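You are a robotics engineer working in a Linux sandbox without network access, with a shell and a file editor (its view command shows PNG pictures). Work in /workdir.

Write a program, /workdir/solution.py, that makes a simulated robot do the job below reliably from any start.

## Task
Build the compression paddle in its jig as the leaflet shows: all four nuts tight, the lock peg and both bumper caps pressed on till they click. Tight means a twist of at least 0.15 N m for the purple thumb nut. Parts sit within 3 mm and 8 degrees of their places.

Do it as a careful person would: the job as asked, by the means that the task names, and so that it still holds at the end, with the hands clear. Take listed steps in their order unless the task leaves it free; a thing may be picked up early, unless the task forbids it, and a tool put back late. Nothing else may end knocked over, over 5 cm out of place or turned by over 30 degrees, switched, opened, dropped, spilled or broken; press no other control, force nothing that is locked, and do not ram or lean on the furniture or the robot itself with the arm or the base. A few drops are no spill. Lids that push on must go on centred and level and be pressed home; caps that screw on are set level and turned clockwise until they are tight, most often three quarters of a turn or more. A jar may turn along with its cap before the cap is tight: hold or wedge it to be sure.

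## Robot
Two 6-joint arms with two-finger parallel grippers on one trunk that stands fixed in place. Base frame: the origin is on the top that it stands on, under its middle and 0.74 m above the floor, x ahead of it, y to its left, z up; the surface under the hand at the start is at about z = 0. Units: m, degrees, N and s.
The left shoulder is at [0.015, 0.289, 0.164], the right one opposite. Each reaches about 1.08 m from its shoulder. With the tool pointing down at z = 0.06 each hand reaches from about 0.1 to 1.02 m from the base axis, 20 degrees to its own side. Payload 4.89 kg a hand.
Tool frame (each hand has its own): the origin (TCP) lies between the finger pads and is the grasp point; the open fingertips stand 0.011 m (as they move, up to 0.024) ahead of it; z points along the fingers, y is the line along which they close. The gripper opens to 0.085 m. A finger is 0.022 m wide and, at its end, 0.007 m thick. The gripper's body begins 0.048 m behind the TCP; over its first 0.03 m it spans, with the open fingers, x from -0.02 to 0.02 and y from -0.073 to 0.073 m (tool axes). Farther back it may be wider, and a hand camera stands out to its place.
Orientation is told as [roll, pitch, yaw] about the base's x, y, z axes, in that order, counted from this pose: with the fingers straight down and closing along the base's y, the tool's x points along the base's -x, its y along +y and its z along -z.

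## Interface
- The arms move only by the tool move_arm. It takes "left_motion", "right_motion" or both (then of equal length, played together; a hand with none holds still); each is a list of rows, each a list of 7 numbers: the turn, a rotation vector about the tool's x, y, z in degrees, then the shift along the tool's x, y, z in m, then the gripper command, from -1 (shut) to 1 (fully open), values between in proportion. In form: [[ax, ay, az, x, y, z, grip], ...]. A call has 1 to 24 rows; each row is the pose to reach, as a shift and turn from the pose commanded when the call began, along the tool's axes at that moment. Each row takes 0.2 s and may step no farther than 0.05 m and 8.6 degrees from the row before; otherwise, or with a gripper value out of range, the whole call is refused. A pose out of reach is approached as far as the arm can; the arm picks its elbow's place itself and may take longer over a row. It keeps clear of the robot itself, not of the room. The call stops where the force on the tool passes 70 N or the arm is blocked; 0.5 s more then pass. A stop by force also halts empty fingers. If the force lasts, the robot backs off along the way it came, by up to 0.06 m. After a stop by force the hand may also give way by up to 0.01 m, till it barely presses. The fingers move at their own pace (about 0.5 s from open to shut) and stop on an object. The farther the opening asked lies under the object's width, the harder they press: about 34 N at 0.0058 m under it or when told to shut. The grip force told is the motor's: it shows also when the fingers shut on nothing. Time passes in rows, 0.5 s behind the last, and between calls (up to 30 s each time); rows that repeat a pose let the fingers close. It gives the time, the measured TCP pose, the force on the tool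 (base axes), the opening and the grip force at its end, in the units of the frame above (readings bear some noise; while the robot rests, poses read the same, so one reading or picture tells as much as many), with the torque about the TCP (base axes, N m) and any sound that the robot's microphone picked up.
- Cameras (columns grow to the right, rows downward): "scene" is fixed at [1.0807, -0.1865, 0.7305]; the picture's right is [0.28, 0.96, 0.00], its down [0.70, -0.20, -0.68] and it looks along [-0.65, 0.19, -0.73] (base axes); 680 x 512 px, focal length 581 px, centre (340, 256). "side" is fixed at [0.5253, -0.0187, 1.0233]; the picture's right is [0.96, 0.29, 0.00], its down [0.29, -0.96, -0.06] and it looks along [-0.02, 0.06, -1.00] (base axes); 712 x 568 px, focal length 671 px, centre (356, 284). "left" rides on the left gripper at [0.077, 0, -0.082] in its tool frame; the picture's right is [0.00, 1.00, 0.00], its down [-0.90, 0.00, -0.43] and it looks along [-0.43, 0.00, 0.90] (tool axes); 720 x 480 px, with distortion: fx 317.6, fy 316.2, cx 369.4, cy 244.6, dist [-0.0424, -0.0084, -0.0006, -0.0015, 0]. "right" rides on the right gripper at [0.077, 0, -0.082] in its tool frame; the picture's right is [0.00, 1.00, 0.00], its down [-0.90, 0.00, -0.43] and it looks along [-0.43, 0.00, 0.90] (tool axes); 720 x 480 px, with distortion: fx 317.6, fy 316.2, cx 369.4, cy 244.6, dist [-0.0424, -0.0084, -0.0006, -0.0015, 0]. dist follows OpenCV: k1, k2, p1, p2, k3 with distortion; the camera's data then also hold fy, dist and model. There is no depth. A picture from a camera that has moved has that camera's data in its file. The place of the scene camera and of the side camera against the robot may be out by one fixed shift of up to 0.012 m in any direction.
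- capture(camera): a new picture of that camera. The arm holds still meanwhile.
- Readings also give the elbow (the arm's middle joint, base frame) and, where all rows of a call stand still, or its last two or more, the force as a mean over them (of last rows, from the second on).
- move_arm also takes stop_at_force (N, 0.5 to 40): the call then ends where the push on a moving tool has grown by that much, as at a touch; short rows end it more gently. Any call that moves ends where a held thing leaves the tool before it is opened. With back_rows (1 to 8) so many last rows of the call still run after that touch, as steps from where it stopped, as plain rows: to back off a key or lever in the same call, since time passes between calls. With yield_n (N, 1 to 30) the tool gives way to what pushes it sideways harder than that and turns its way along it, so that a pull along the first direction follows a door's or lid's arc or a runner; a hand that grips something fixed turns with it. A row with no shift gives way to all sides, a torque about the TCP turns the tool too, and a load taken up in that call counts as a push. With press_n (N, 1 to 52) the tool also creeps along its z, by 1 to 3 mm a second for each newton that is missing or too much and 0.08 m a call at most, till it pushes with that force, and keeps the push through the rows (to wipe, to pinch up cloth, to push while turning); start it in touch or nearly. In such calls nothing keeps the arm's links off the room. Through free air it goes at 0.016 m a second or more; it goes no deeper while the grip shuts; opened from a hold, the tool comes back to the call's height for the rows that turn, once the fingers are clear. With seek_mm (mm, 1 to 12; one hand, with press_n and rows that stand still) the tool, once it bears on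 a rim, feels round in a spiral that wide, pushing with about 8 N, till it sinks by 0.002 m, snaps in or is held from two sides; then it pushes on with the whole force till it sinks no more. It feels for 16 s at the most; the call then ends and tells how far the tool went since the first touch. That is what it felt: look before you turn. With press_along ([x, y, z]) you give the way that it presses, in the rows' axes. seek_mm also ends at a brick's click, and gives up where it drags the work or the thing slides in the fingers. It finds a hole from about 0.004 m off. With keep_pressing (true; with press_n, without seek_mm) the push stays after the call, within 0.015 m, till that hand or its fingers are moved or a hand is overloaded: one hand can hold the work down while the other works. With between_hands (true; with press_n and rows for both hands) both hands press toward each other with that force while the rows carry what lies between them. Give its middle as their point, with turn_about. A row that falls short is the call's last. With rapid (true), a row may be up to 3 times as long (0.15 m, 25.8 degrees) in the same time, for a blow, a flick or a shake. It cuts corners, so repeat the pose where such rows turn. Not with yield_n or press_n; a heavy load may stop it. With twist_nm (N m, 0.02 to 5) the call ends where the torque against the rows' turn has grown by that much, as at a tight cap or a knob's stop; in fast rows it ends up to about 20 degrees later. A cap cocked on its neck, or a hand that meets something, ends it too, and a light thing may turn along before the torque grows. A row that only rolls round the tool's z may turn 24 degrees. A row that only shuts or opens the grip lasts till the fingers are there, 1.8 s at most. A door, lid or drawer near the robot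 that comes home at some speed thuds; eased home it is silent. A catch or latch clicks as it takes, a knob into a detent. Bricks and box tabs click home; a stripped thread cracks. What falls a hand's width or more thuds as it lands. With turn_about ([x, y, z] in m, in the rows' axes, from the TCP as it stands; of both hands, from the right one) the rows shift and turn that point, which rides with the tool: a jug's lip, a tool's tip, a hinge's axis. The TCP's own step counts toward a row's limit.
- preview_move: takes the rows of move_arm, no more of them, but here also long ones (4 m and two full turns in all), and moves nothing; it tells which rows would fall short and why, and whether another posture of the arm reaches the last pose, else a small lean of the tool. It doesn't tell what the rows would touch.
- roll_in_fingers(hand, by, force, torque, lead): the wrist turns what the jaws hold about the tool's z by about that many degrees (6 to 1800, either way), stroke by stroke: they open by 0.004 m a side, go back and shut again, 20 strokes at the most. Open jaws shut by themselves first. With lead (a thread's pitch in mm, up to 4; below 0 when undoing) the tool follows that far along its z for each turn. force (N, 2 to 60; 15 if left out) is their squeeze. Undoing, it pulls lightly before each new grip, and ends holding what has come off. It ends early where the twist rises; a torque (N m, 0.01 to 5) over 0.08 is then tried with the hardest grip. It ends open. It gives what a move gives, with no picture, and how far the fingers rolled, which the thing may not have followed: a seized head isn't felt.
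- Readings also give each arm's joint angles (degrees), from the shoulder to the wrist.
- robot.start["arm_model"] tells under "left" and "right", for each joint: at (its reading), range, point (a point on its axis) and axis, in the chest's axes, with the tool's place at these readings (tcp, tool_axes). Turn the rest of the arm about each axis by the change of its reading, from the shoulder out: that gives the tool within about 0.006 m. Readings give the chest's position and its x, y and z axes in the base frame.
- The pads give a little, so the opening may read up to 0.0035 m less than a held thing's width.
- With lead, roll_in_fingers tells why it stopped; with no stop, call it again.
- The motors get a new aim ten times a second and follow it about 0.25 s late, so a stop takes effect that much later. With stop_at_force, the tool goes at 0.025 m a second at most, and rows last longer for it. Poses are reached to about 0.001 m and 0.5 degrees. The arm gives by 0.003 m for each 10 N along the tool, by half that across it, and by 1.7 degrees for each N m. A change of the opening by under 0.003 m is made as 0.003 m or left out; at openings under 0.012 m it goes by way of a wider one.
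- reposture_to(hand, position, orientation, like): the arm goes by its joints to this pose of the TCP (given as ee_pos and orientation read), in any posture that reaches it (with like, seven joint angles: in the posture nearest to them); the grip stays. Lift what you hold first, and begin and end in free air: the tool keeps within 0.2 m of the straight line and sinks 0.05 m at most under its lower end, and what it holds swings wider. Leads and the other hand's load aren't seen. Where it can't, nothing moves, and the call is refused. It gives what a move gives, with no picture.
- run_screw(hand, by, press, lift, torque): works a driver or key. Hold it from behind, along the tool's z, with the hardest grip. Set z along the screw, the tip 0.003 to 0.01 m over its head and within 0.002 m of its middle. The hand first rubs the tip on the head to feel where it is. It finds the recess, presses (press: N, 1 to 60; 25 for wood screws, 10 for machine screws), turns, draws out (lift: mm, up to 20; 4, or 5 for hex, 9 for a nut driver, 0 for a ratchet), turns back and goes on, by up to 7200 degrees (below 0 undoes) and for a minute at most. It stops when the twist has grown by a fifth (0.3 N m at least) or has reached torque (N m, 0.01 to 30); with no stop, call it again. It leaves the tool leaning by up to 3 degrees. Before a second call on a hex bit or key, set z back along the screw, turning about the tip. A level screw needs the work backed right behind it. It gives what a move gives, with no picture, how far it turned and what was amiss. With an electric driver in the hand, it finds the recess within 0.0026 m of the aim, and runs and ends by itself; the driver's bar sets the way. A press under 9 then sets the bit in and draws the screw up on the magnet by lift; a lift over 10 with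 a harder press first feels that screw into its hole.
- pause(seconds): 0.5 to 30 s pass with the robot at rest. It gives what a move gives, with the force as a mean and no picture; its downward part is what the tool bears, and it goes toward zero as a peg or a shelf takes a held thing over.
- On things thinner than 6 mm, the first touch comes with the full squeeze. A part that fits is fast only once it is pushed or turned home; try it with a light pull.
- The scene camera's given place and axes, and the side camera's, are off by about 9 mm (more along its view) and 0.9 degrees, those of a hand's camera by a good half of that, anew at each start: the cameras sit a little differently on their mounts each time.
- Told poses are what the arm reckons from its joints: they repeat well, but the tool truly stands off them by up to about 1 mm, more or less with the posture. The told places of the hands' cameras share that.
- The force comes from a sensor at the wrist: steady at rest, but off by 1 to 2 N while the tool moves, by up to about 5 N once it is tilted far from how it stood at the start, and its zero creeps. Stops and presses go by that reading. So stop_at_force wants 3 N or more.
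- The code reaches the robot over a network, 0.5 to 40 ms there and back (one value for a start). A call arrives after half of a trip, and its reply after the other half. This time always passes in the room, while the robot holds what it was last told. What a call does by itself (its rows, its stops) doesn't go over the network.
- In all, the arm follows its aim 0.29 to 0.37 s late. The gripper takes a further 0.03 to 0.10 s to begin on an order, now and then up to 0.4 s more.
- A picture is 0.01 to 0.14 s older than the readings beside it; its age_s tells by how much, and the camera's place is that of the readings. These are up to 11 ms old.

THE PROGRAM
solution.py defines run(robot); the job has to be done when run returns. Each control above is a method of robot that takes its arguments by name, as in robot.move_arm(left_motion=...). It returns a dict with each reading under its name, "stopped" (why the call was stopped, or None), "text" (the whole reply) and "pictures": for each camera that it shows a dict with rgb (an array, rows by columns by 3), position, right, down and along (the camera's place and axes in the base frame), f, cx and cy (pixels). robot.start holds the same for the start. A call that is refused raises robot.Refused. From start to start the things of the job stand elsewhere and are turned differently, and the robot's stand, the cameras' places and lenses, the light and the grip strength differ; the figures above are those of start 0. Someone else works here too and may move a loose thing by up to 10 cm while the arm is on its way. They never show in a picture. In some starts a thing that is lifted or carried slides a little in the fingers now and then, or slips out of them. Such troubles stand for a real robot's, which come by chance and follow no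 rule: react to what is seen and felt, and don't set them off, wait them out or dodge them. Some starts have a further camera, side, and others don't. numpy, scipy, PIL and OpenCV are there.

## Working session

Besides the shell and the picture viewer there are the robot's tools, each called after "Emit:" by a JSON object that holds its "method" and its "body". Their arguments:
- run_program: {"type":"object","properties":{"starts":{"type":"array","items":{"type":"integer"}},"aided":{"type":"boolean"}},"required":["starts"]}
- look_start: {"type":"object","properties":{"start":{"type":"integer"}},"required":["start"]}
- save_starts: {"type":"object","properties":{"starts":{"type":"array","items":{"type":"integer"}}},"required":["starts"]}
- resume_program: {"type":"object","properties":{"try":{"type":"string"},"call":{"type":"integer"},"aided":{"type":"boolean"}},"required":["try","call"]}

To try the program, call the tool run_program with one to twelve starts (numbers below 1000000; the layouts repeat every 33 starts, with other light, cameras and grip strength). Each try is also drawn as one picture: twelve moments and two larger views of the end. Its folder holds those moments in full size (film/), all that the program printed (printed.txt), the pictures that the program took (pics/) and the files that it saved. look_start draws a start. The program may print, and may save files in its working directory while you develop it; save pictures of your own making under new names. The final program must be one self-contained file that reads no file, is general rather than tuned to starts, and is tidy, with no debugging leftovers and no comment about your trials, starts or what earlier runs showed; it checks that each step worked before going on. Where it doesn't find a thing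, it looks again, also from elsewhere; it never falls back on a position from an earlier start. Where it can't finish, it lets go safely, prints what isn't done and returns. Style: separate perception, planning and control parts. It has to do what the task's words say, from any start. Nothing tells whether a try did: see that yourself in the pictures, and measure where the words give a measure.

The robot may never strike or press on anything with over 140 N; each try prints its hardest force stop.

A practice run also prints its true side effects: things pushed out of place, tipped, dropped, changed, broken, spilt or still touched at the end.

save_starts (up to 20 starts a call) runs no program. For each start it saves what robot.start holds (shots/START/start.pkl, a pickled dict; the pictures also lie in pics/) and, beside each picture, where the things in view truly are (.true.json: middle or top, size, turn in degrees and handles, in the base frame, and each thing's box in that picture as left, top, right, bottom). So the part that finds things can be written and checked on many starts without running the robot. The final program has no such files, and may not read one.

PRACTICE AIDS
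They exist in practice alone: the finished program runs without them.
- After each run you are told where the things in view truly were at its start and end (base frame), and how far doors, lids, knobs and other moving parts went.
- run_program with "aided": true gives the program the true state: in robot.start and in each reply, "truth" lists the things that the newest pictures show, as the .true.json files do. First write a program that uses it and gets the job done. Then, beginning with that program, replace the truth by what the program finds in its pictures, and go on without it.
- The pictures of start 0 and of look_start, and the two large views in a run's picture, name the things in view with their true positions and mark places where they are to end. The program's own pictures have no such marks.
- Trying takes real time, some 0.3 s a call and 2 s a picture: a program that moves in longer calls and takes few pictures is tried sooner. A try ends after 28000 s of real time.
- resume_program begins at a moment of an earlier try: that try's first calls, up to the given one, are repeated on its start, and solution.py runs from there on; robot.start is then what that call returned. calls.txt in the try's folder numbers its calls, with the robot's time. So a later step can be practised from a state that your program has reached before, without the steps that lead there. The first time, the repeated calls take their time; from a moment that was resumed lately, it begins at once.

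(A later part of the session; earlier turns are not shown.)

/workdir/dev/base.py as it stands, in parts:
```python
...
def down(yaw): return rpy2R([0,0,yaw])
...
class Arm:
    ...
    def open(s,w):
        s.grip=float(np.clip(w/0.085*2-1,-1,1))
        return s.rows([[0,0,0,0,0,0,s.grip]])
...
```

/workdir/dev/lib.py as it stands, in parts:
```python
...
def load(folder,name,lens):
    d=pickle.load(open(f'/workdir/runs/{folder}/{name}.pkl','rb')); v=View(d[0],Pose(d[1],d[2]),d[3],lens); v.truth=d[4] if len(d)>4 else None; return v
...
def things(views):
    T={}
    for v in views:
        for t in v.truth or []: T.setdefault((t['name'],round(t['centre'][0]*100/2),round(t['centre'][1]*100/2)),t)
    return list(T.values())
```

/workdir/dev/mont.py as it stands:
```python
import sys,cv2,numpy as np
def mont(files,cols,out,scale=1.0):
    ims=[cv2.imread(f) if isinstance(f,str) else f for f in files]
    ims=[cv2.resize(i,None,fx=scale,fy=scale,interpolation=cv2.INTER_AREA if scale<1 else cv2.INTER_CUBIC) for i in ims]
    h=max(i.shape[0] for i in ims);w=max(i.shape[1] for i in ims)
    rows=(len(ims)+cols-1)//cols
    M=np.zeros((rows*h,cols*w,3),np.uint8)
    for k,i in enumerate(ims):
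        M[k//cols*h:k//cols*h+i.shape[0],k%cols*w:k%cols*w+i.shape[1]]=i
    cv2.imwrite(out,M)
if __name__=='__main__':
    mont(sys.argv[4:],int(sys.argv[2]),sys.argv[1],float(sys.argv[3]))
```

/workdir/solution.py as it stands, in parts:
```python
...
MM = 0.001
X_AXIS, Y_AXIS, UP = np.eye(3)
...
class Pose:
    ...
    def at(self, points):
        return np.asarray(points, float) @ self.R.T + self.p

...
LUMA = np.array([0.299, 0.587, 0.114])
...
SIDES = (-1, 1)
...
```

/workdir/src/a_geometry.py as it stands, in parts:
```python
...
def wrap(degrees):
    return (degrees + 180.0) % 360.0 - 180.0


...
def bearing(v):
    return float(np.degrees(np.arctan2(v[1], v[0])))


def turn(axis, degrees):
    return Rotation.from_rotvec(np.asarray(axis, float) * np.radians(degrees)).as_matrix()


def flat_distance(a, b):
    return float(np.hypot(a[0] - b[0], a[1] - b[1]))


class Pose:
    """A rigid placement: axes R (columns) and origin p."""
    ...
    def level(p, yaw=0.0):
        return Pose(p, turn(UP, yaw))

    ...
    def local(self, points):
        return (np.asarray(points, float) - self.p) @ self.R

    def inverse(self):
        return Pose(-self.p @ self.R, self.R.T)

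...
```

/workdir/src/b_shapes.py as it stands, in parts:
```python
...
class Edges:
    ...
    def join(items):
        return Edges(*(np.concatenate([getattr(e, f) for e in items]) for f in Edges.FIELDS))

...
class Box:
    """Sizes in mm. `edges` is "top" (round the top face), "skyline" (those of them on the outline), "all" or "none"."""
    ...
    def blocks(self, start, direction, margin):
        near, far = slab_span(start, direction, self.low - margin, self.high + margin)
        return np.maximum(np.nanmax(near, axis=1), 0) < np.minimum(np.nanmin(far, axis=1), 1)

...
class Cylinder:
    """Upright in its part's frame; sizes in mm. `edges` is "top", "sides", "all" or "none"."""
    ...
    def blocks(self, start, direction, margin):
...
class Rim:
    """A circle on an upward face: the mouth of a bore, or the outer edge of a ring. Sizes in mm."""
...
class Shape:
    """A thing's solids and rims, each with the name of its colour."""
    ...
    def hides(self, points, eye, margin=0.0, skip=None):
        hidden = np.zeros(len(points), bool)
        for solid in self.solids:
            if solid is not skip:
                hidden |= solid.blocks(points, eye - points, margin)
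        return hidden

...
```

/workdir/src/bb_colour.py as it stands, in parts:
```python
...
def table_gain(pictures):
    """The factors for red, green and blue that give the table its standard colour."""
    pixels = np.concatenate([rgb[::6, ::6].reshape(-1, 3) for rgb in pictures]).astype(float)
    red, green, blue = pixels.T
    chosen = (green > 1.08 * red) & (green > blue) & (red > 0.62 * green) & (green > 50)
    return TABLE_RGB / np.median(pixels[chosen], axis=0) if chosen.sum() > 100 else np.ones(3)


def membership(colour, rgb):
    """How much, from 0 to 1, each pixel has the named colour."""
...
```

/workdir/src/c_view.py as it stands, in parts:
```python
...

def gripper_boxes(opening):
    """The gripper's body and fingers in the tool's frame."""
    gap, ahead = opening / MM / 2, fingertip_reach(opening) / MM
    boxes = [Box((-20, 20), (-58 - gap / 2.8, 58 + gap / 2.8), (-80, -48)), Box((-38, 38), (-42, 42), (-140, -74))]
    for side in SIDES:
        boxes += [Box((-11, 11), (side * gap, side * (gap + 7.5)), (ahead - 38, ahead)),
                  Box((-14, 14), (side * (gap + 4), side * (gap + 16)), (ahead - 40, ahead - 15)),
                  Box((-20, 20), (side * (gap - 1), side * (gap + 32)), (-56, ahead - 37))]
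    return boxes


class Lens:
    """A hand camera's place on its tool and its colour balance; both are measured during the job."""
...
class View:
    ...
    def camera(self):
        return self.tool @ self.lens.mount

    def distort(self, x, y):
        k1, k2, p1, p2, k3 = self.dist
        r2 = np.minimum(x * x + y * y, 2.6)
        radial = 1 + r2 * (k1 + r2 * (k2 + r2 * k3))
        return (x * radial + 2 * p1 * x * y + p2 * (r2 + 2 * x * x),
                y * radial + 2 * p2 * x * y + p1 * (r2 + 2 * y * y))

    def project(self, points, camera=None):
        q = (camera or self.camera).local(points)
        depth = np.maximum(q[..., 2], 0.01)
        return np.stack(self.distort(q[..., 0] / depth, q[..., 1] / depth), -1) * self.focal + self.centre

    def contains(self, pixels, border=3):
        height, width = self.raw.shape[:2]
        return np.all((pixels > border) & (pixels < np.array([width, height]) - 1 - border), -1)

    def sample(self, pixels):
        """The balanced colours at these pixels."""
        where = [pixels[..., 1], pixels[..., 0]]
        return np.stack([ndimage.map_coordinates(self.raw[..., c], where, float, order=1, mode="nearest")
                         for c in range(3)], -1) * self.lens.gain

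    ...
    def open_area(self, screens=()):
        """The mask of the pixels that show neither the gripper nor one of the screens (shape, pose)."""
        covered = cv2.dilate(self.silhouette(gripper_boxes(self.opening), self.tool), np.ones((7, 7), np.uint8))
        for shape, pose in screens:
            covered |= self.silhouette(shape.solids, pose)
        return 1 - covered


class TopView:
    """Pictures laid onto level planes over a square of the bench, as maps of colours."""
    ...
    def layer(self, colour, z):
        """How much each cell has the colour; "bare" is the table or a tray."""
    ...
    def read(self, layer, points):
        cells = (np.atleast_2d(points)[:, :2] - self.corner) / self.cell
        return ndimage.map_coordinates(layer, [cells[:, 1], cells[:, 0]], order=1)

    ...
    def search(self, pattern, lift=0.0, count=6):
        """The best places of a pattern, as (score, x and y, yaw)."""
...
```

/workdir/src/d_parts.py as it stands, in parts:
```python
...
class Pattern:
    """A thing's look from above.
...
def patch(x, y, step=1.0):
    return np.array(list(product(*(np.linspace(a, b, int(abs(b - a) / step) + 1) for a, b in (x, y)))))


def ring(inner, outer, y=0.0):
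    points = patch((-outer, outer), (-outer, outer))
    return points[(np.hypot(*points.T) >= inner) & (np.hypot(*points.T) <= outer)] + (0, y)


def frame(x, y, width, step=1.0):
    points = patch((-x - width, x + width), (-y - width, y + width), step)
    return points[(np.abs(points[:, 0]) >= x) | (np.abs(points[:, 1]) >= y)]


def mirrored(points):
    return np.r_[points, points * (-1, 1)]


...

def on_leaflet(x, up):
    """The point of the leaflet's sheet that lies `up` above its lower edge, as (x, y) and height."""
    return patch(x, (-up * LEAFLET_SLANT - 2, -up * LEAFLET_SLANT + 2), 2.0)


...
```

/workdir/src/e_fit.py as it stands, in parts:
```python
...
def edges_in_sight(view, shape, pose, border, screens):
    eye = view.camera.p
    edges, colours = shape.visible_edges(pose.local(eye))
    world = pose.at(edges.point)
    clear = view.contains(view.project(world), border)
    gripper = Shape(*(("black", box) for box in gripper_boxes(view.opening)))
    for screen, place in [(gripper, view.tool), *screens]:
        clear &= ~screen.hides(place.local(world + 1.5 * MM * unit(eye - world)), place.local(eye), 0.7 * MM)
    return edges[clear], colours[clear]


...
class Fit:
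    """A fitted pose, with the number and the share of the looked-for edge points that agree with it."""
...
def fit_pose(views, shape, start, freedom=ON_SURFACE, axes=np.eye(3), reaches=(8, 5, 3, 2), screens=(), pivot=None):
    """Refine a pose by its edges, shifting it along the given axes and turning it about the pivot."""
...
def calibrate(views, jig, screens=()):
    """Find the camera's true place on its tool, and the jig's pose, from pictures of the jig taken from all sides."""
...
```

```bash
cd /workdir && python3 - <<'E'
s=open('/workdir/src/d_parts.py').read()
i=s.index('def on_leaflet')
s=s[:i]+'''def on_leaflet(x, height):
    """The strip of the leaning sheet that lies at this height."""
    return patch(x, (-height * LEAFLET_SLANT - 2, -height * LEAFLET_SLANT + 2), 2.0)


JIG_FLOOR = 10 * MM
JIG = Shape(
    ("dark", Box((-95, 95), (-93, 93), (0, 8.75), "skyline", 3.0, 5.0)),
    ("orange", Rim(0, -43, 44.7, 17, bore=False, spacing=3.0)),
    ("orange", Cylinder(0, -43, 44.7, (9, 17), "none")),
    *(("orange", Box((s * 51, s * 69), y, (9, 35), "none")) for s in SIDES for y in ((-61, -55), (-31, -25))),
    *(("orange", Box((s * 50, s * 82), (30, 84), (9, 19.5), "none")) for s in SIDES), spacing=6.0)
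JIG_PATTERN = Pattern([("dark", 9, patch((-85, 85), (-83, 83), 4.0), 0.2, 0.9),
                       ("bare", 9, frame(105, 103, 8, 4.0), 0.0, 1.0),
                       ("orange", 17, ring(36, 49, -43), 0.0, 0.4)], range(0, 360, 4), (90, 90), 0.2)

TRAY_FLOOR = 4 * MM
TRAY = Shape(("blue", Box((-110, 110), (-140, 140), (0, 12), "skyline", 4.0, 14.0)))
TRAY_RIM = Shape(*(("blue", Box((s * 106, s * 110), (-140, 140), (8, 12))) for s in SIDES),
                 *(("blue", Box((-110, 110), (s * 136, s * 140), (8, 12))) for s in SIDES))
TRAY_PATTERN = Pattern([("blue", 12, frame(96, 126, 10, 2.0), 0.0, 1.0),
                        ("blue", 12, frame(114, 144, 10, 2.0), 0.8, 0.0)], range(0, 180, 3), (150, 180), 0.35)

LEAFLET_LEAN = 26.8
LEAFLET_SLANT = np.tan(np.radians(LEAFLET_LEAN))
SHEET = Shape(("paper", Box((-210, 210), (-297, 0), (-0.5, 0), "top", 5.0, 5.0)), spacing=10.0)
SHEET_ON_LEAFLET = Pose(R=turn(X_AXIS, LEAFLET_LEAN - 90))
LEAFLET_PATTERN = Pattern([("grey", 12, on_leaflet((-205, 205), 12), 0.2, 1.0),
                           ("grey", 60, on_leaflet((-205, 205), 60), 0.2, 1.0),
                           ("bare", 0, patch((-205, 205), (6, 16), 2.0), 0.0, 1.0),
                           ("table", 12, mirrored(on_leaflet((218, 240), 12)), 0.0, 1.0)],
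                          range(0, 360, 3), (200, 100), 0.25)


class Kind:
    """A kind of part. `width` is what the fingers span; a kind with a `radius` is round about its z."""

    def __init__(self, name, colour, shape, patterns, width, height, radius=None, two_ended=False):
        self.name, self.colour, self.shape, self.patterns = name, colour, shape, patterns
        self.width, self.height, self.radius = width * MM, height * MM, radius and radius * MM
        self.two_ended = two_ended


def round_kind(name, colour, radius, height, *rims, two_ended=False):
    shape = Shape((colour, Cylinder(0, 0, radius, (0, height))), *((colour, rim) for rim in rims))
    gap = max(1.5 * radius, 15)
    pattern = Pattern([(colour, 12, ring(0, 0.85 * radius), 0.1, 1.0), (colour, 12, ring(gap, gap + 5), 0.6, 0.0)],
                      [0], (gap, gap), 0.25)
    return Kind(name, colour, shape, [pattern], 2 * radius, height, radius, two_ended)


CUP = Kind("cup", "purple", Shape(
    *(("purple", Box((s * 38, s * 70.8), (-10.9, 10.9), (18, 28), spacing=1.2)) for s in SIDES),
    *(("grey", Cylinder(s * 60, 0, 3, (28, 46), "none")) for s in SIDES),
    ("grey", Cylinder(0, 0, 40, (0, 28), "none"))),
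    [Pattern([("purple", 28, patch((42, 69), (-9, 9)), 0.2, 0.9), ("purple", 28, patch((-69, -42), (-9, 9)), 0.2, 0.9),
              ("purple", 28, ring(0, 32), 0.5, 0.0), ("purple", 28, mirrored(frame(16, 16, 6) + (60, 0)), 0.7, 0.1)],
             range(0, 180, 3), (90, 60), 0.2)], 80, 28)

BLOCK = Kind("block", "grey", Shape(
    ("grey", Box((-75, 75), (-20, 20), (0, 28), "top")),
    *(("grey", Rim(s * 30, 0, 6.45, 28)) for s in SIDES),
    *(("grey", Cylinder(s * 60, 0, 3, (28, 46), "none")) for s in SIDES),
    ("grey", Cylinder(0, 0, 4, (28, 36), "none"))),
    [Pattern([("grey", 28, patch((-73, 73), (-18, 18), 2.0), 0.5, 1.0), ("grey", 28, frame(79, 24, 8, 2.0), 0.7, 0.0),
              ("bare", 14, frame(88, 33, 8, 2.0), 0.0, 0.6)], range(0, 180, 3), (90, 35), 0.2)], 40, 28)

ARM = Kind("side arm", "grey", Shape(
    ("grey", Box((-78.9, 78.9), (-9.05, 9.05), (0, 12), "top", 1.5)),
    *(("grey", Rim(x, 0, 3.7, 12, spacing=0.7)) for x in (64.75, -35.25)),
    ("grey", Cylinder(-68.75, 0, 4, (12, 20), "none"))),
    [Pattern([("grey", 12, patch((-77, 77), (-7, 7)), 0.3, 1.0), ("grey", 12, frame(82, 12, 6), 0.5, 0.0),
              ("grey", 12, patch((83, 91), (-7, 7)), 1.3, 0.0), ("grey", 12, patch((-91, -83), (-7, 7)), 1.3, 0.0),
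              ("bare", 6, frame(85, 15, 6), 0.0, 0.6)], range(0, 180, 2), (100, 15), 0.15)], 18, 12, two_ended=True)

NUT = round_kind("nut", "purple", 12, 14, Rim(0, 0, 3.2, 14, spacing=0.7))
CAP = round_kind("cap", "teal", 8.45, 14, two_ended=True)
RED_PIN = round_kind("red pin", "red", 6, 24)
YELLOW_PIN = round_kind("yellow pin", "yellow", 6, 24)

PEG_STANDING = Pattern([("grey", 28, ring(0, 7), 0.3, 1.0), ("grey", 28, ring(10, 16), 0.6, 0.0),
                        ("bare", 8, ring(14, 22), 0.0, 0.6)], [0], (20, 20), 0.3)
PEG_LYING = Pattern([("grey", 16, patch((-14, -2), (-5.5, 5.5)), 0.2, 1.0), ("grey", 16, patch((0, 13), (-2, 2)), 0.1, 1.0),
                     ("grey", 16, patch((8, 11), (-4.5, 4.5)), 0.0, 1.0),
                     ("grey", 16, np.r_[patch((1, 5), (5.5, 8)), patch((1, 5), (-8, -5.5))], 1.5, 0.0),
                     ("grey", 16, frame(17, 10, 4), 0.6, 0.0), ("bare", 8, frame(19, 13, 6), 0.0, 0.6)],
                    range(0, 360, 6), (22, 15), 0.12)
PEG = Kind("lock peg", "grey", Shape(
    ("grey", Cylinder(0, 0, 9, (0, 14.5), "none")), ("grey", Cylinder(0, 0, 5, (14.5, 21.5), "none")),
    ("grey", Cylinder(0, 0, 8, (21.5, 26.5), "top")), ("grey", Cylinder(0, 0, 5, (26.5, 30), "top", 0.6))),
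    [PEG_LYING, PEG_STANDING], 18, 30, 9, two_ended=True)

KINDS = (CUP, BLOCK, ARM, NUT, CAP, RED_PIN, YELLOW_PIN, PEG)
'''
open('/workdir/src/d_parts.py','w').write(s)
E
cat > src/f_bench.py <<'E'


# ---------------------------------------------------------------------------
# Perception: finding the things, and the model of the bench
# ---------------------------------------------------------------------------
class Part:
    """One part where it was last seen; `score` tells how well it was recognised, `share` how well its edges fit."""

    def __init__(self, kind, pose, score=1.0, share=1.0):
        self.kind, self.pose, self.score, self.share = kind, pose, score, share

    @property
    def centre(self):
        return self.pose.at([0, 0, self.kind.height / 2])

    @property
    def upright(self):
        return self.pose.tilt < 20

    @property
    def screen(self):
        return self.kind.shape, self.pose

    def covers(self, xy, colour):
        start = self.pose.local([[xy[0], xy[1], -0.01]])
        return any(piece.blocks(start, UP[None] @ self.pose.R, 4 * MM)[0] for name, piece in self.kind.shape.pieces
                   if name == colour and not isinstance(piece, Rim))


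def resting(kind, xy, floor, yaw, tilt=0):
    """The pose of a part with its middle over xy: upright, on its side with its top toward `yaw`, or upside down."""
    axes = turn(UP, yaw) @ turn(Y_AXIS, tilt)
    middle = np.array([xy[0], xy[1], floor + (kind.radius if tilt == 90 else kind.height / 2)])
    return Pose(middle - axes[:, 2] * kind.height / 2, axes)


def best_views(views, point, count):
    """The pictures that show the point best."""
    def rank(view):
        sight = view.camera.p - point
        return (sight @ sight) ** 2 / max(sight[2], 1e-3)
    shown = [view for view in views if view.shows(point)]
    return sorted(shown, key=rank)[:count]


def pose_by_outline(view, kind, xy, floor):
    """The resting pose of a round, coloured part whose outline agrees best with the picture."""
    middle = np.r_[xy, floor + kind.height / 2]
    size = int(0.03 * view.focal[0] / np.linalg.norm(view.camera.p - middle))
    corner = np.round(view.project(middle)) - size
    pixels = np.stack(np.meshgrid(*[np.arange(0, 2 * size, 0.5)] * 2), -1) + corner
    seen = membership(kind.colour, view.sample(pixels))
    labels, count = ndimage.label(ndimage.binary_fill_holes(seen > 0.5))
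    if not count:
        return resting(kind, xy, floor, 0)
    blob = labels == 1 + np.argmin([np.linalg.norm(np.subtract(c, 2 * size))
                                    for c in ndimage.center_of_mass(labels > 0, labels, range(1, count + 1))])
    seen_middle = view.ray(pixels[blob].mean(0))

    def tried(yaw, tilt):
        height = Part(kind, resting(kind, xy, floor, yaw, tilt)).centre[2]
        pose = resting(kind, view.camera.p + seen_middle * (height - view.camera.p[2]) / seen_middle[2], floor, yaw, tilt)
        outline = np.round((view.project(pose.at(kind.shape.corners)) - corner) * 32).astype(np.int32)
        model = cv2.fillConvexPoly(np.zeros(blob.shape, np.uint8), cv2.convexHull(outline), 1, cv2.LINE_8, 4) > 0
        return (model & blob).sum() / (model | blob).sum() + 0.03 * (tilt == 0), pose

    return max([tried(0, 0)] + [tried(yaw, 90) for yaw in range(0, 180, 10)], key=lambda entry: entry[0])[1]


def shows_bore(view, kind, pose):
    """Whether the top of a standing part is dark in its middle, as where its bore faces up."""
    inner, outer = ((view.sample(view.project(pose.at(np.c_[points * MM, [kind.height] * len(points)]))) @ LUMA).mean()
                    for points in (ring(0, 2), ring(5, 6.5)))
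    return inner < 0.6 * outer


def settle(views, kind, pattern, xy, yaw, floor, screens):
    """Turn the find of a pattern into a fitted pose."""
    views = best_views(views, np.r_[xy, floor + kind.height], 2)
    if not views:
        return Fit(resting(kind, xy, floor, yaw), 0, 1)
    if pattern is PEG_LYING:
        return Fit(resting(kind, xy, floor, yaw, 90), 1, 1)
    if kind.radius and kind is not PEG:
        starts = [pose_by_outline(views[0], kind, xy, floor)]
    else:
        starts = [resting(kind, xy, floor, yaw + flip) for flip in ((0, 180) if kind is ARM else (0,))]
    fits = [fit_pose(views, kind.shape, start, reaches=(3, 2, 2) if kind.radius else (8, 5, 3, 2), screens=screens,
                     pivot=Part(kind, start).centre) for start in starts]
    fit = max(fits, key=lambda f: f.agreeing)
    if kind.radius and kind.two_ended and fit.pose.tilt < 20 and shows_bore(views[0], kind, fit.pose):
        fit.pose = resting(kind, fit.pose.p, floor, 0, 180)
    return fit


class Bench:
    """What is known of the table and the things on it."""

    def __init__(self):
        self.jig = self.leaflet = self.table = None
        self.trays, self.loose, self.built = [], [], []
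        self.clutter = np.zeros((0, 3))

    @property
    def screens(self):
        return [(SHEET, self.leaflet @ SHEET_ON_LEAFLET)] if self.leaflet else []

    def screens_of_work(self, but=None):
        return [part.screen for part in self.built if part is not but]

    def on_table(self, xy, margin=0.0):
        return cv2.pointPolygonTest(self.table, (float(xy[0]), float(xy[1])), True) > margin

    def over_jig(self, xy, margin=0.0):
        return bool(np.all(np.abs(self.jig.local([xy[0], xy[1], 0])[:2]) < np.array([0.095, 0.093]) + margin))

    def floor(self, xy):
        if self.over_jig(xy):
            return JIG_FLOOR
        inside = any(np.all(np.abs(tray.local([xy[0], xy[1], 0])[:2]) < (0.108, 0.138)) for tray in self.trays)
        return TRAY_FLOOR if inside else 0.0

    def find_landmarks(self, views, centre, half):
        """Find the jig and the leaflet."""
        top = TopView(views, centre, half, 4 * MM)
        for _, xy, yaw in top.search(JIG_PATTERN, count=1):
            self.jig = Pose.level((*xy, 0), yaw)
        sheets = [fit_pose(views, SHEET, Pose.level((*xy, 0), yaw) @ SHEET_ON_LEAFLET, reaches=(10, 6, 4, 3))
                  for _, xy, yaw in top.search(LEAFLET_PATTERN, count=3)]
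        if sheets:
            self.leaflet = max(sheets, key=lambda fit: fit.agreeing).pose @ SHEET_ON_LEAFLET.inverse()

    def find_furnishings(self, views, centre, half):
        """Find the table's outline, the trays, and any large pink heap."""
        top = TopView(views, centre, half, 4 * MM, self.screens)
        bare = ndimage.binary_opening(top.layer("bare", 0.0) > 0.7, iterations=5)
        labels, count = ndimage.label(ndimage.binary_dilation(bare, iterations=6))
        largest = labels == 1 + np.argmax(np.bincount(labels.ravel())[1:])
        self.table = cv2.convexHull(top.xy[bare & largest].astype(np.float32))
        self.trays = [fit_pose(views, TRAY, Pose.level((*xy, 0), yaw), screens=self.screens).pose
                      for _, xy, yaw in top.search(TRAY_PATTERN, count=3)]
        heaps = [(z, ndimage.binary_opening(top.layer("purple", z) > 0.7, iterations=6)) for z in (0.03, 0.06, 0.09)]
        self.clutter = np.concatenate([np.insert(top.xy[::3, ::3][heap[::3, ::3]], 2, z, 1) for z, heap in heaps])

    def update(self, views, centre, half, kinds):
        """Bring the loose parts of these kinds up to date round the centre; returns those that were seen."""
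        top = TopView(views, centre, half, 1.5 * MM if half < 0.2 else 2 * MM, self.screens)
        seen = []
        for kind in kinds:
            for part in self.detect(views, top, kind, seen):
                self.loose = [old for old in self.loose
                              if old.kind is not kind or flat_distance(old.centre, part.centre) > 0.8 * kind.width]
                seen.append(part)
        self.loose = [old for old in self.loose if not self.vacated(top, old)] + seen
        return seen

    def detect(self, views, top, kind, earlier):
        finds = sorted(((*find, pattern) for pattern in kind.patterns for find in top.search(pattern, 2 * MM, 10)),
                       key=lambda find: -find[0])
        parts = []
        for score, xy, yaw, pattern in finds:
            taken = any(other.covers(xy, kind.colour) for other in self.built + earlier + parts)
            if taken or not self.on_table(xy, -0.01) or not self.lies_in_the_open(top, kind, xy):
                continue
            fit = settle(views, kind, pattern, xy, yaw, self.floor(xy), self.screens)
            if fit.share > 0.25:
                parts.append(Part(kind, fit.pose, score, fit.share))
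        return parts

    def lies_in_the_open(self, top, kind, xy):
        """A small part has some bare table or tray round it, unless it is in the jig."""
        if not kind.radius or self.over_jig(xy, 0.02):
            return True
        return top.read(top.layer("bare", 2 * MM), xy + ring(20, 28) * MM).mean() > 0.3

    def vacated(self, top, part):
        middle = part.centre[:2] + ring(0, 4) * MM
        if part.kind is CUP:
            middle = np.concatenate([middle + s * 0.05 * part.pose.R[:2, 0] for s in SIDES])
        return top.read(top.layer("bare", round(part.centre[2] + 0.004, 2)), middle).mean() > 0.85
E
python3 - <<'E'
s=open('/workdir/src/c_view.py').read()
s=s.replace('''    def contains(self, pixels, border=3):''','''    def ray(self, pixel):
        aim = (np.asarray(pixel, float) - self.centre) / self.focal
        xy = aim.copy()
        for _ in range(12):
            xy += aim - self.distort(*xy)
        return self.camera.R @ np.r_[xy, 1]

    def shows(self, point, border=8):
        hidden = gripper(self.opening).hides(self.tool.local([point]), self.lens.mount.p, 2 * MM)[0]
        return bool(self.contains(self.project(point), border)) and not hidden

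    def contains(self, pixels, border=3):''')
s=s.replace('''def gripper_boxes(opening):
    """The gripper's body and fingers in the tool's frame."""''','''def gripper(opening):
    """The gripper's body and fingers in the tool's frame."""''').replace('''    return boxes

''','''    return Shape(*(("black", box) for box in boxes))

''').replace('gripper_boxes(self.opening)','gripper(self.opening).solids')
open('/workdir/src/c_view.py','w').write(s)
s=open('/workdir/src/e_fit.py').read()
s=s.replace('''    gripper = Shape(*(("black", box) for box in gripper_boxes(view.opening)))
    for screen, place in [(gripper, view.tool), *screens]:''','''    for screen, place in [(gripper(view.opening), view.tool), *screens]:''')
open('/workdir/src/e_fit.py','w').write(s)
E
cat > dev/t_detect.py <<'E'
from lib import *
import time,os
NAME={'cup':'spot cup','block':'block','side arm':'side arm','nut':'nut','cap':'cap','red pin':'red','yellow pin':'yellow','lock peg':'peg'}
def judge(p,T):
    l=[t for t in T if NAME[p.kind.name] in t['name']]
    if not l: return 99,'?'
    t=min(l,key=lambda t:flat_distance(t['centre'],p.centre)); d=flat_distance(t['centre'],p.centre)*1000
    if p.kind.radius: ang=wrap(bearing(p.pose.R[:,2])-t['yaw']) if p.pose.tilt>20 else 0
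    else: ang=wrap(p.pose.yaw-t['yaw']-(90 if p.kind is ARM else 0)); ang=ang if p.kind is ARM else wrap(2*ang)/2
    return d,'%s %.1f/%d t%d s%.2f/%.2f'%(p.kind.name[:5],d,round(ang),round(p.pose.tilt),p.score,p.share)+(' at %s'%p.centre[:2] if d>8 else '')
def build(f):
    L=Lens(); V=[load(f,f'survey{k}',L) for k in range(1,6)]; C=[load(f,f'calib{k}',L) for k in range(7)]; L.gain=table_gain([v.raw for v in V]); T=things(V+C)
    B=Bench(); t0=time.time(); B.find_landmarks(V,(0.4,-0.03),0.48); B.jig=calibrate(V+C,B.jig).pose; B.find_landmarks(V,(0.4,-0.03),0.48) if 0 else 0
    B.find_furnishings(V,(0.35,-0.03),0.52); t1=time.time(); B.update(V,(0.42,-0.03),0.44,KINDS)
    return B,L,V,T,(t1-t0,time.time()-t1)
if __name__=='__main__':
  for f in sys.argv[1:]:
    B,L,V,T,tt=build(f); print(f,np.array(tt))
    lf=[t for t in T if 'leaf' in t['name']][0]; print(' leaf',(B.leaflet.at([0,-.0965,0])-lf['centre'])[:2]*1000,wrap(B.leaflet.yaw-lf['yaw']+180).__round__(1),'trays',[(min(flat_distance(t['centre'],p.p) for t in T if 'tray' in t['name'])*1000).__round__(1) for p in B.trays],'clutter',len(B.clutter),B.clutter.max(0) if len(B.clutter) else '')
    print('  ',len(B.loose),' | '.join(judge(p,T)[1] for p in B.loose))
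    for k in range(4):
        if not os.path.exists(f'/workdir/runs/{f}/near{k}.pkl'): continue
        v=load(f,f'near{k}',L); t0=time.time(); seen=B.update([v],v.tool.p,0.13,KINDS); print('   near%d %.1fs %d'%(k,time.time()-t0,len(B.loose)),' | '.join(judge(p,T)[1] for p in seen))
E
cd dev && python3 t_detect.py 011_start1 011_start5 011_start13 011_start18
```

```text
011_start1 [ 3.7  12.14]
 leaf [-4.31 -5.11] 1.3 trays [0.7, 1.9, 180.9] clutter 93 [-0.05  0.22  0.09]
   17 cup 0.8/0 t0 s0.40/0.81 | cup 145.2/35 t0 s0.26/0.30 at [0.22 0.15] | block 0.5/0 t0 s0.74/0.98 | block 372.3/-86 t0 s0.35/0.29 at [ 0.82 -0.43] | side  0.6/0 t0 s0.93/1.00 | side  0.4/0 t0 s0.93/1.00 | side  513.9/-86 t0 s0.17/0.40 at [ 0.01 -0.11] | nut 1.0/0 t0 s0.91/0.94 | nut 0.8/-36 t90 s0.82/0.48 | cap 1.5/165 t90 s0.92/0.63 | cap 0.7/-144 t90 s0.89/0.51 | red p 0.3/0 t0 s0.71/0.84 | yello 1.4/0 t0 s0.85/0.88 | lock  1.0/2 t90 s0.68/1.00 | lock  164.1/0 t0 s0.40/0.34 at [ 0.1  -0.02] | lock  445.8/140 t90 s0.26/1.00 at [ 0.45 -0.09] | lock  424.6/-28 t90 s0.17/1.00 at [ 0.43 -0.07]
   near0 2.4s 19 lock  1.8/2 t90 s0.81/1.00 | lock  33.3/0 t0 s0.58/0.31 at [0.06 0.1 ] | lock  98.9/-34 t90 s0.13/1.00 at [0.04 0.04]
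   near1 2.4s 25 cup 0.5/0 t0 s0.62/0.77 | nut 0.3/0 t0 s0.95/0.84 | nut 0.2/0 t0 s0.94/0.93 | lock  1.6/2 t90 s0.81/1.00 | lock  154.7/0 t0 s0.48/0.33 at [0.15 0.01] | lock  32.6/0 t0 s0.40/0.28 at [0.06 0.1 ] | lock  246.9/68 t90 s0.24/1.00 at [ 0.26 -0.  ] | lock  104.3/-34 t90 s0.23/1.00 at [0.07 0.03] | lock  232.1/68 t90 s0.17/1.00 at [ 0.22 -0.03] | lock  82.5/134 t90 s0.15/1.00 at [0.06 0.05] | lock  170.9/170 t90 s0.14/1.00 at [ 0.1  -0.03]
   near2 2.4s 27 block 0.3/0 t0 s0.89/1.00 | side  0.5/0 t0 s0.94/1.00 | lock  572.5/0 t0 s0.34/0.30 at [ 0.34 -0.36] | lock  424.2/38 t90 s0.27/1.00 at [ 0.36 -0.16]
   near3 2.4s 33 side  0.3/0 t0 s0.94/1.00 | side  0.1/0 t0 s0.71/1.00 | cap 0.9/0 t0 s0.98/0.71 | cap 0.9/0 t0 s0.96/0.97 | red p 0.1/0 t0 s0.94/0.64 | lock  518.5/0 t0 s0.51/0.46 at [ 0.48 -0.17] | lock  648.6/0 t0 s0.40/0.48 at [ 0.57 -0.27] | lock  564.1/146 t90 s0.21/1.00 at [ 0.47 -0.25] | lock  585.1/26 t90 s0.19/1.00 at [ 0.48 -0.27] | lock  705.5/-34 t90 s0.17/1.00 at [ 0.72 -0.12] | lock  582.5/170 t90 s0.16/1.00 at [ 0.62 -0.02]
011_start5 [ 3.82 12.44]
 leaf [0.64 0.69] 0.3 trays [2.3, 0.3, 181.4] clutter 12 [-0.11  0.22  0.09]
   17 cup 0.6/0 t0 s0.34/0.74 | block 0.9/0 t0 s0.69/0.99 | block 381.7/-87 t0 s0.35/0.29 at [ 0.82 -0.42] | block 439.0/-89 t0 s0.32/0.42 at [ 0.06 -0.1 ] | side  0.6/0 t0 s0.94/1.00 | side  0.6/0 t0 s0.93/1.00 | nut 0.7/0 t0 s0.92/0.96 | nut 0.4/121 t90 s0.84/0.41 | nut 0.3/-83 t90 s0.82/0.42 | nut 0.3/-29 t90 s0.80/0.44 | cap 3.8/180 t90 s0.91/0.56 | cap 0.7/0 t0 s0.86/0.92 | red p 0.1/0 t0 s0.64/0.94 | yello 0.4/0 t0 s0.77/0.93 | lock  0.0/0 t90 s0.68/1.00 | lock  290.4/-6 t90 s0.28/1.00 at [ 0.24 -0.05] | lock  449.9/-36 t90 s0.26/1.00 at [ 0.36 -0.17]
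   near0 2.3s 22 cup 191.4/-13 t0 s0.33/0.27 at [0.25 0.19] | nut 2.4/2 t90 s0.98/0.30 | nut 83.4/0 t0 s0.71/0.31 at [0.07 0.08] | nut 0.5/0 t0 s0.56/0.56 | lock  0.6/0 t90 s0.87/1.00 | lock  167.2/0 t0 s0.42/0.29 at [0.07 0.09] | lock  106.1/6 t90 s0.18/1.00 at [0.13 0.13] | lock  148.3/90 t90 s0.15/1.00 at [0.14 0.09]
   near1 2.4s 29 cup 1.2/0 t0 s0.57/0.77 | nut 3.5/-158 t90 s0.99/0.31 | nut 1.1/0 t0 s0.97/0.88 | lock  227.3/0 t0 s0.48/0.34 at [0.16 0.  ] | lock  289.9/0 t0 s0.44/0.27 at [ 0.1  -0.05] | lock  291.0/0 t0 s0.31/0.45 at [ 0.03 -0.03] | lock  283.7/-6 t90 s0.27/1.00 at [ 0.24 -0.04] | lock  216.8/-126 t90 s0.21/1.00 at [0.08 0.03] | lock  273.3/-12 t90 s0.20/1.00 at [ 0.25 -0.02] | lock  174.1/-120 t90 s0.19/1.00 at [0.06 0.09] | lock  261.1/0 t90 s0.18/1.00 at [0.28 0.  ] | lock  226.7/-90 t90 s0.15/1.00 at [0.09 0.01]
   near2 2.3s 29 block 0.5/0 t0 s0.90/1.00 | side  0.8/0 t0 s0.95/1.00 | lock  455.8/108 t90 s0.38/1.00 at [ 0.36 -0.18]
   near3 2.2s 33 block 322.7/3 t0 s0.22/0.40 at [0.4  0.02] | block 343.8/-87 t0 s0.20/0.39 at [0.33 0.02] | nut 1.6/-85 t90 s0.98/0.32 | cap 1.7/0 t0 s0.99/0.98 | red p 0.9/0 t0 s0.94/0.88 | lock  391.9/-120 t90 s0.16/1.00 at [0.52 0.08] | lock  234.8/90 t90 s0.16/1.00 at [0.39 0.21]
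011_start13 [ 3.7  12.27]
 leaf [266.68 553.21] -178.0 trays [0.5, 1.6, 180.7] clutter 74 [-0.06  0.22  0.09]
   19 cup 0.6/0 t0 s0.49/0.78 | block 1.0/0 t0 s0.69/1.00 | block 370.9/-90 t0 s0.35/0.29 at [ 0.81 -0.43] | block 160.9/-82 t0 s0.31/0.32 at [ 0.32 -0.36] | block 151.9/-2 t0 s0.30/0.37 at [ 0.32 -0.28] | block 395.9/-2 t0 s0.27/0.32 at [ 0.13 -0.08] | side  0.6/0 t0 s0.93/1.00 | side  0.6/0 t0 s0.93/1.00 | nut 1.0/55 t90 s0.93/0.38 | nut 0.6/-44 t90 s0.86/0.45 | nut 0.3/0 t0 s0.84/0.96 | nut 1.2/-99 t90 s0.71/0.48 | cap 1.9/-157 t90 s0.92/0.61 | cap 0.4/0 t0 s0.84/0.87 | red p 0.2/0 t0 s0.66/0.98 | yello 0.3/0 t0 s0.77/0.95 | lock  10.0/0 t0 s0.53/0.39 at [0.07 0.13] | lock  246.8/124 t90 s0.27/1.00 at [ 0.24 -0.05] | lock  420.7/100 t90 s0.27/1.00 at [ 0.36 -0.17]
   near0 2.2s 22 cup 0.7/0 t0 s0.54/0.60 | nut 1.0/0 t0 s0.95/0.88 | lock  11.5/0 t0 s0.73/0.36 at [0.07 0.14] | lock  131.5/112 t90 s0.21/1.00 at [0.16 0.03] | lock  92.6/-176 t90 s0.17/1.00 at [0.04 0.04] | lock  21.8/22 t90 s0.15/1.00 at [0.07 0.11]
   near1 2.4s 31 cup 0.4/0 t0 s0.73/0.71 | nut 0.6/0 t0 s0.98/0.84 | nut 0.3/0 t0 s0.96/0.85 | lock  9.7/0 t0 s0.70/0.51 at [0.07 0.13] | lock  151.1/0 t0 s0.53/0.40 at [0.16 0.01] | lock  21.3/0 t0 s0.37/0.42 at [0.08 0.11] | lock  183.3/0 t0 s0.36/0.26 at [ 0.13 -0.05] | lock  233.3/0 t0 s0.35/0.26 at [ 0.25 -0.02] | lock  241.8/124 t90 s0.33/1.00 at [ 0.24 -0.04] | lock  157.8/0 t0 s0.32/0.39 at [ 0.03 -0.03] | lock  90.8/-158 t90 s0.21/1.00 at [0.09 0.04] | lock  158.8/124 t90 s0.19/1.00 at [ 0.09 -0.03] | lock  174.0/22 t90 s0.18/1.00 at [ 0.11 -0.04] | lock  245.3/112 t90 s0.18/1.00 at [ 0.27 -0.01] | lock  173.9/-92 t90 s0.14/1.00 at [ 0.07 -0.05]
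   near2 2.5s 33 block 0.4/0 t0 s0.91/1.00 | side  0.4/0 t0 s0.94/1.00 | lock  429.4/106 t90 s0.33/1.00 at [ 0.37 -0.18] | lock  541.7/22 t90 s0.18/1.00 at [ 0.37 -0.32] | lock  556.3/-56 t90 s0.18/1.00 at [ 0.35 -0.35]
   near3 2.3s 34 block 298.8/0 t0 s0.23/0.36 at [ 0.43 -0.  ] | cap 0.4/0 t0 s0.99/0.97 | red p 0.4/0 t0 s0.95/0.82
011_start18 [ 4.12 13.52]
 leaf [-3.41  2.42] -0.5 trays [0.8, 3.8, 182.4] clutter 112 [-0.04  0.22  0.09]
   19 cup 1.0/0 t0 s0.54/0.73 | block 2.7/0 t0 s0.79/1.00 | block 352.4/88 t0 s0.35/0.32 at [ 0.81 -0.43] | block 322.3/-10 t0 s0.27/0.31 at [0.46 0.07] | side  1.5/0 t0 s0.94/1.00 | side  1.6/0 t0 s0.93/1.00 | side  463.2/-104 t0 s0.24/0.29 at [ 0.09 -0.09] | side  309.8/-100 t0 s0.16/0.27 at [0.34 0.05] | nut 1.0/0 t0 s0.92/0.99 | nut 1.7/0 t0 s0.79/0.95 | nut 0.9/-95 t90 s0.77/0.44 | nut 0.8/0 t0 s0.68/0.84 | cap 2.4/159 t90 s0.92/0.61 | cap 1.9/10 t90 s0.89/0.47 | red p 1.9/0 t0 s0.72/0.83 | yello 1.3/0 t0 s0.82/0.80 | lock  1.4/-91 t90 s0.61/1.00 | lock  649.6/-61 t90 s0.26/1.00 at [ 0.4  -0.38] | lock  420.0/-79 t90 s0.24/1.00 at [ 0.53 -0.02]
   near0 2.3s 24 cup 81.3/86 t0 s0.63/0.26 at [0.26 0.13] | nut 0.6/0 t0 s0.97/0.85 | nut 0.6/0 t0 s0.41/0.84 | lock  0.4/-91 t90 s0.68/1.00 | lock  64.1/0 t0 s0.30/0.32 at [0.15 0.2 ] | lock  78.1/89 t90 s0.23/1.00 at [0.14 0.19] | lock  106.8/35 t90 s0.19/1.00 at [0.29 0.29] | lock  141.1/173 t90 s0.19/1.00 at [0.14 0.11]
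   near1 2.4s 27 cup 0.7/0 t0 s0.75/0.65 | nut 4.6/-45 t90 s0.47/0.30 | lock  0.4/-91 t90 s0.69/1.00 | lock  155.2/0 t0 s0.55/0.29 at [0.21 0.08] | lock  256.4/143 t90 s0.31/1.00 at [0.06 0.03] | lock  229.5/89 t90 s0.29/1.00 at [0.3  0.03] | lock  33.4/-37 t90 s0.17/1.00 at [0.23 0.24] | lock  78.1/167 t90 s0.15/1.00 at [0.15 0.18]
   near2 2.4s 27 block 1.9/0 t0 s0.87/1.00 | side  1.2/0 t0 s0.95/1.00
   near3 2.7s 34 side  1.3/0 t0 s0.89/1.00 | cap 0.4/96 t90 s0.99/0.52 | cap 1.5/0 t0 s0.99/0.96 | red p 1.7/0 t0 s0.97/0.80 | lock  524.0/0 t0 s0.42/0.37 at [ 0.54 -0.16] | lock  607.2/0 t0 s0.39/0.36 at [ 0.6  -0.22] | lock  425.5/-55 t90 s0.35/1.00 at [ 0.54 -0.02] | lock  591.2/17 t90 s0.28/1.00 at [ 0.58 -0.22] | lock  538.6/167 t90 s0.26/1.00 at [ 0.54 -0.18] | lock  677.0/5 t90 s0.16/1.00 at [ 0.78 -0.11] | lock  494.3/-169 t90 s0.16/1.00 at [0.65 0.03] | lock  570.7/-169 t90 s0.13/1.00 at [ 0.56 -0.21]
```

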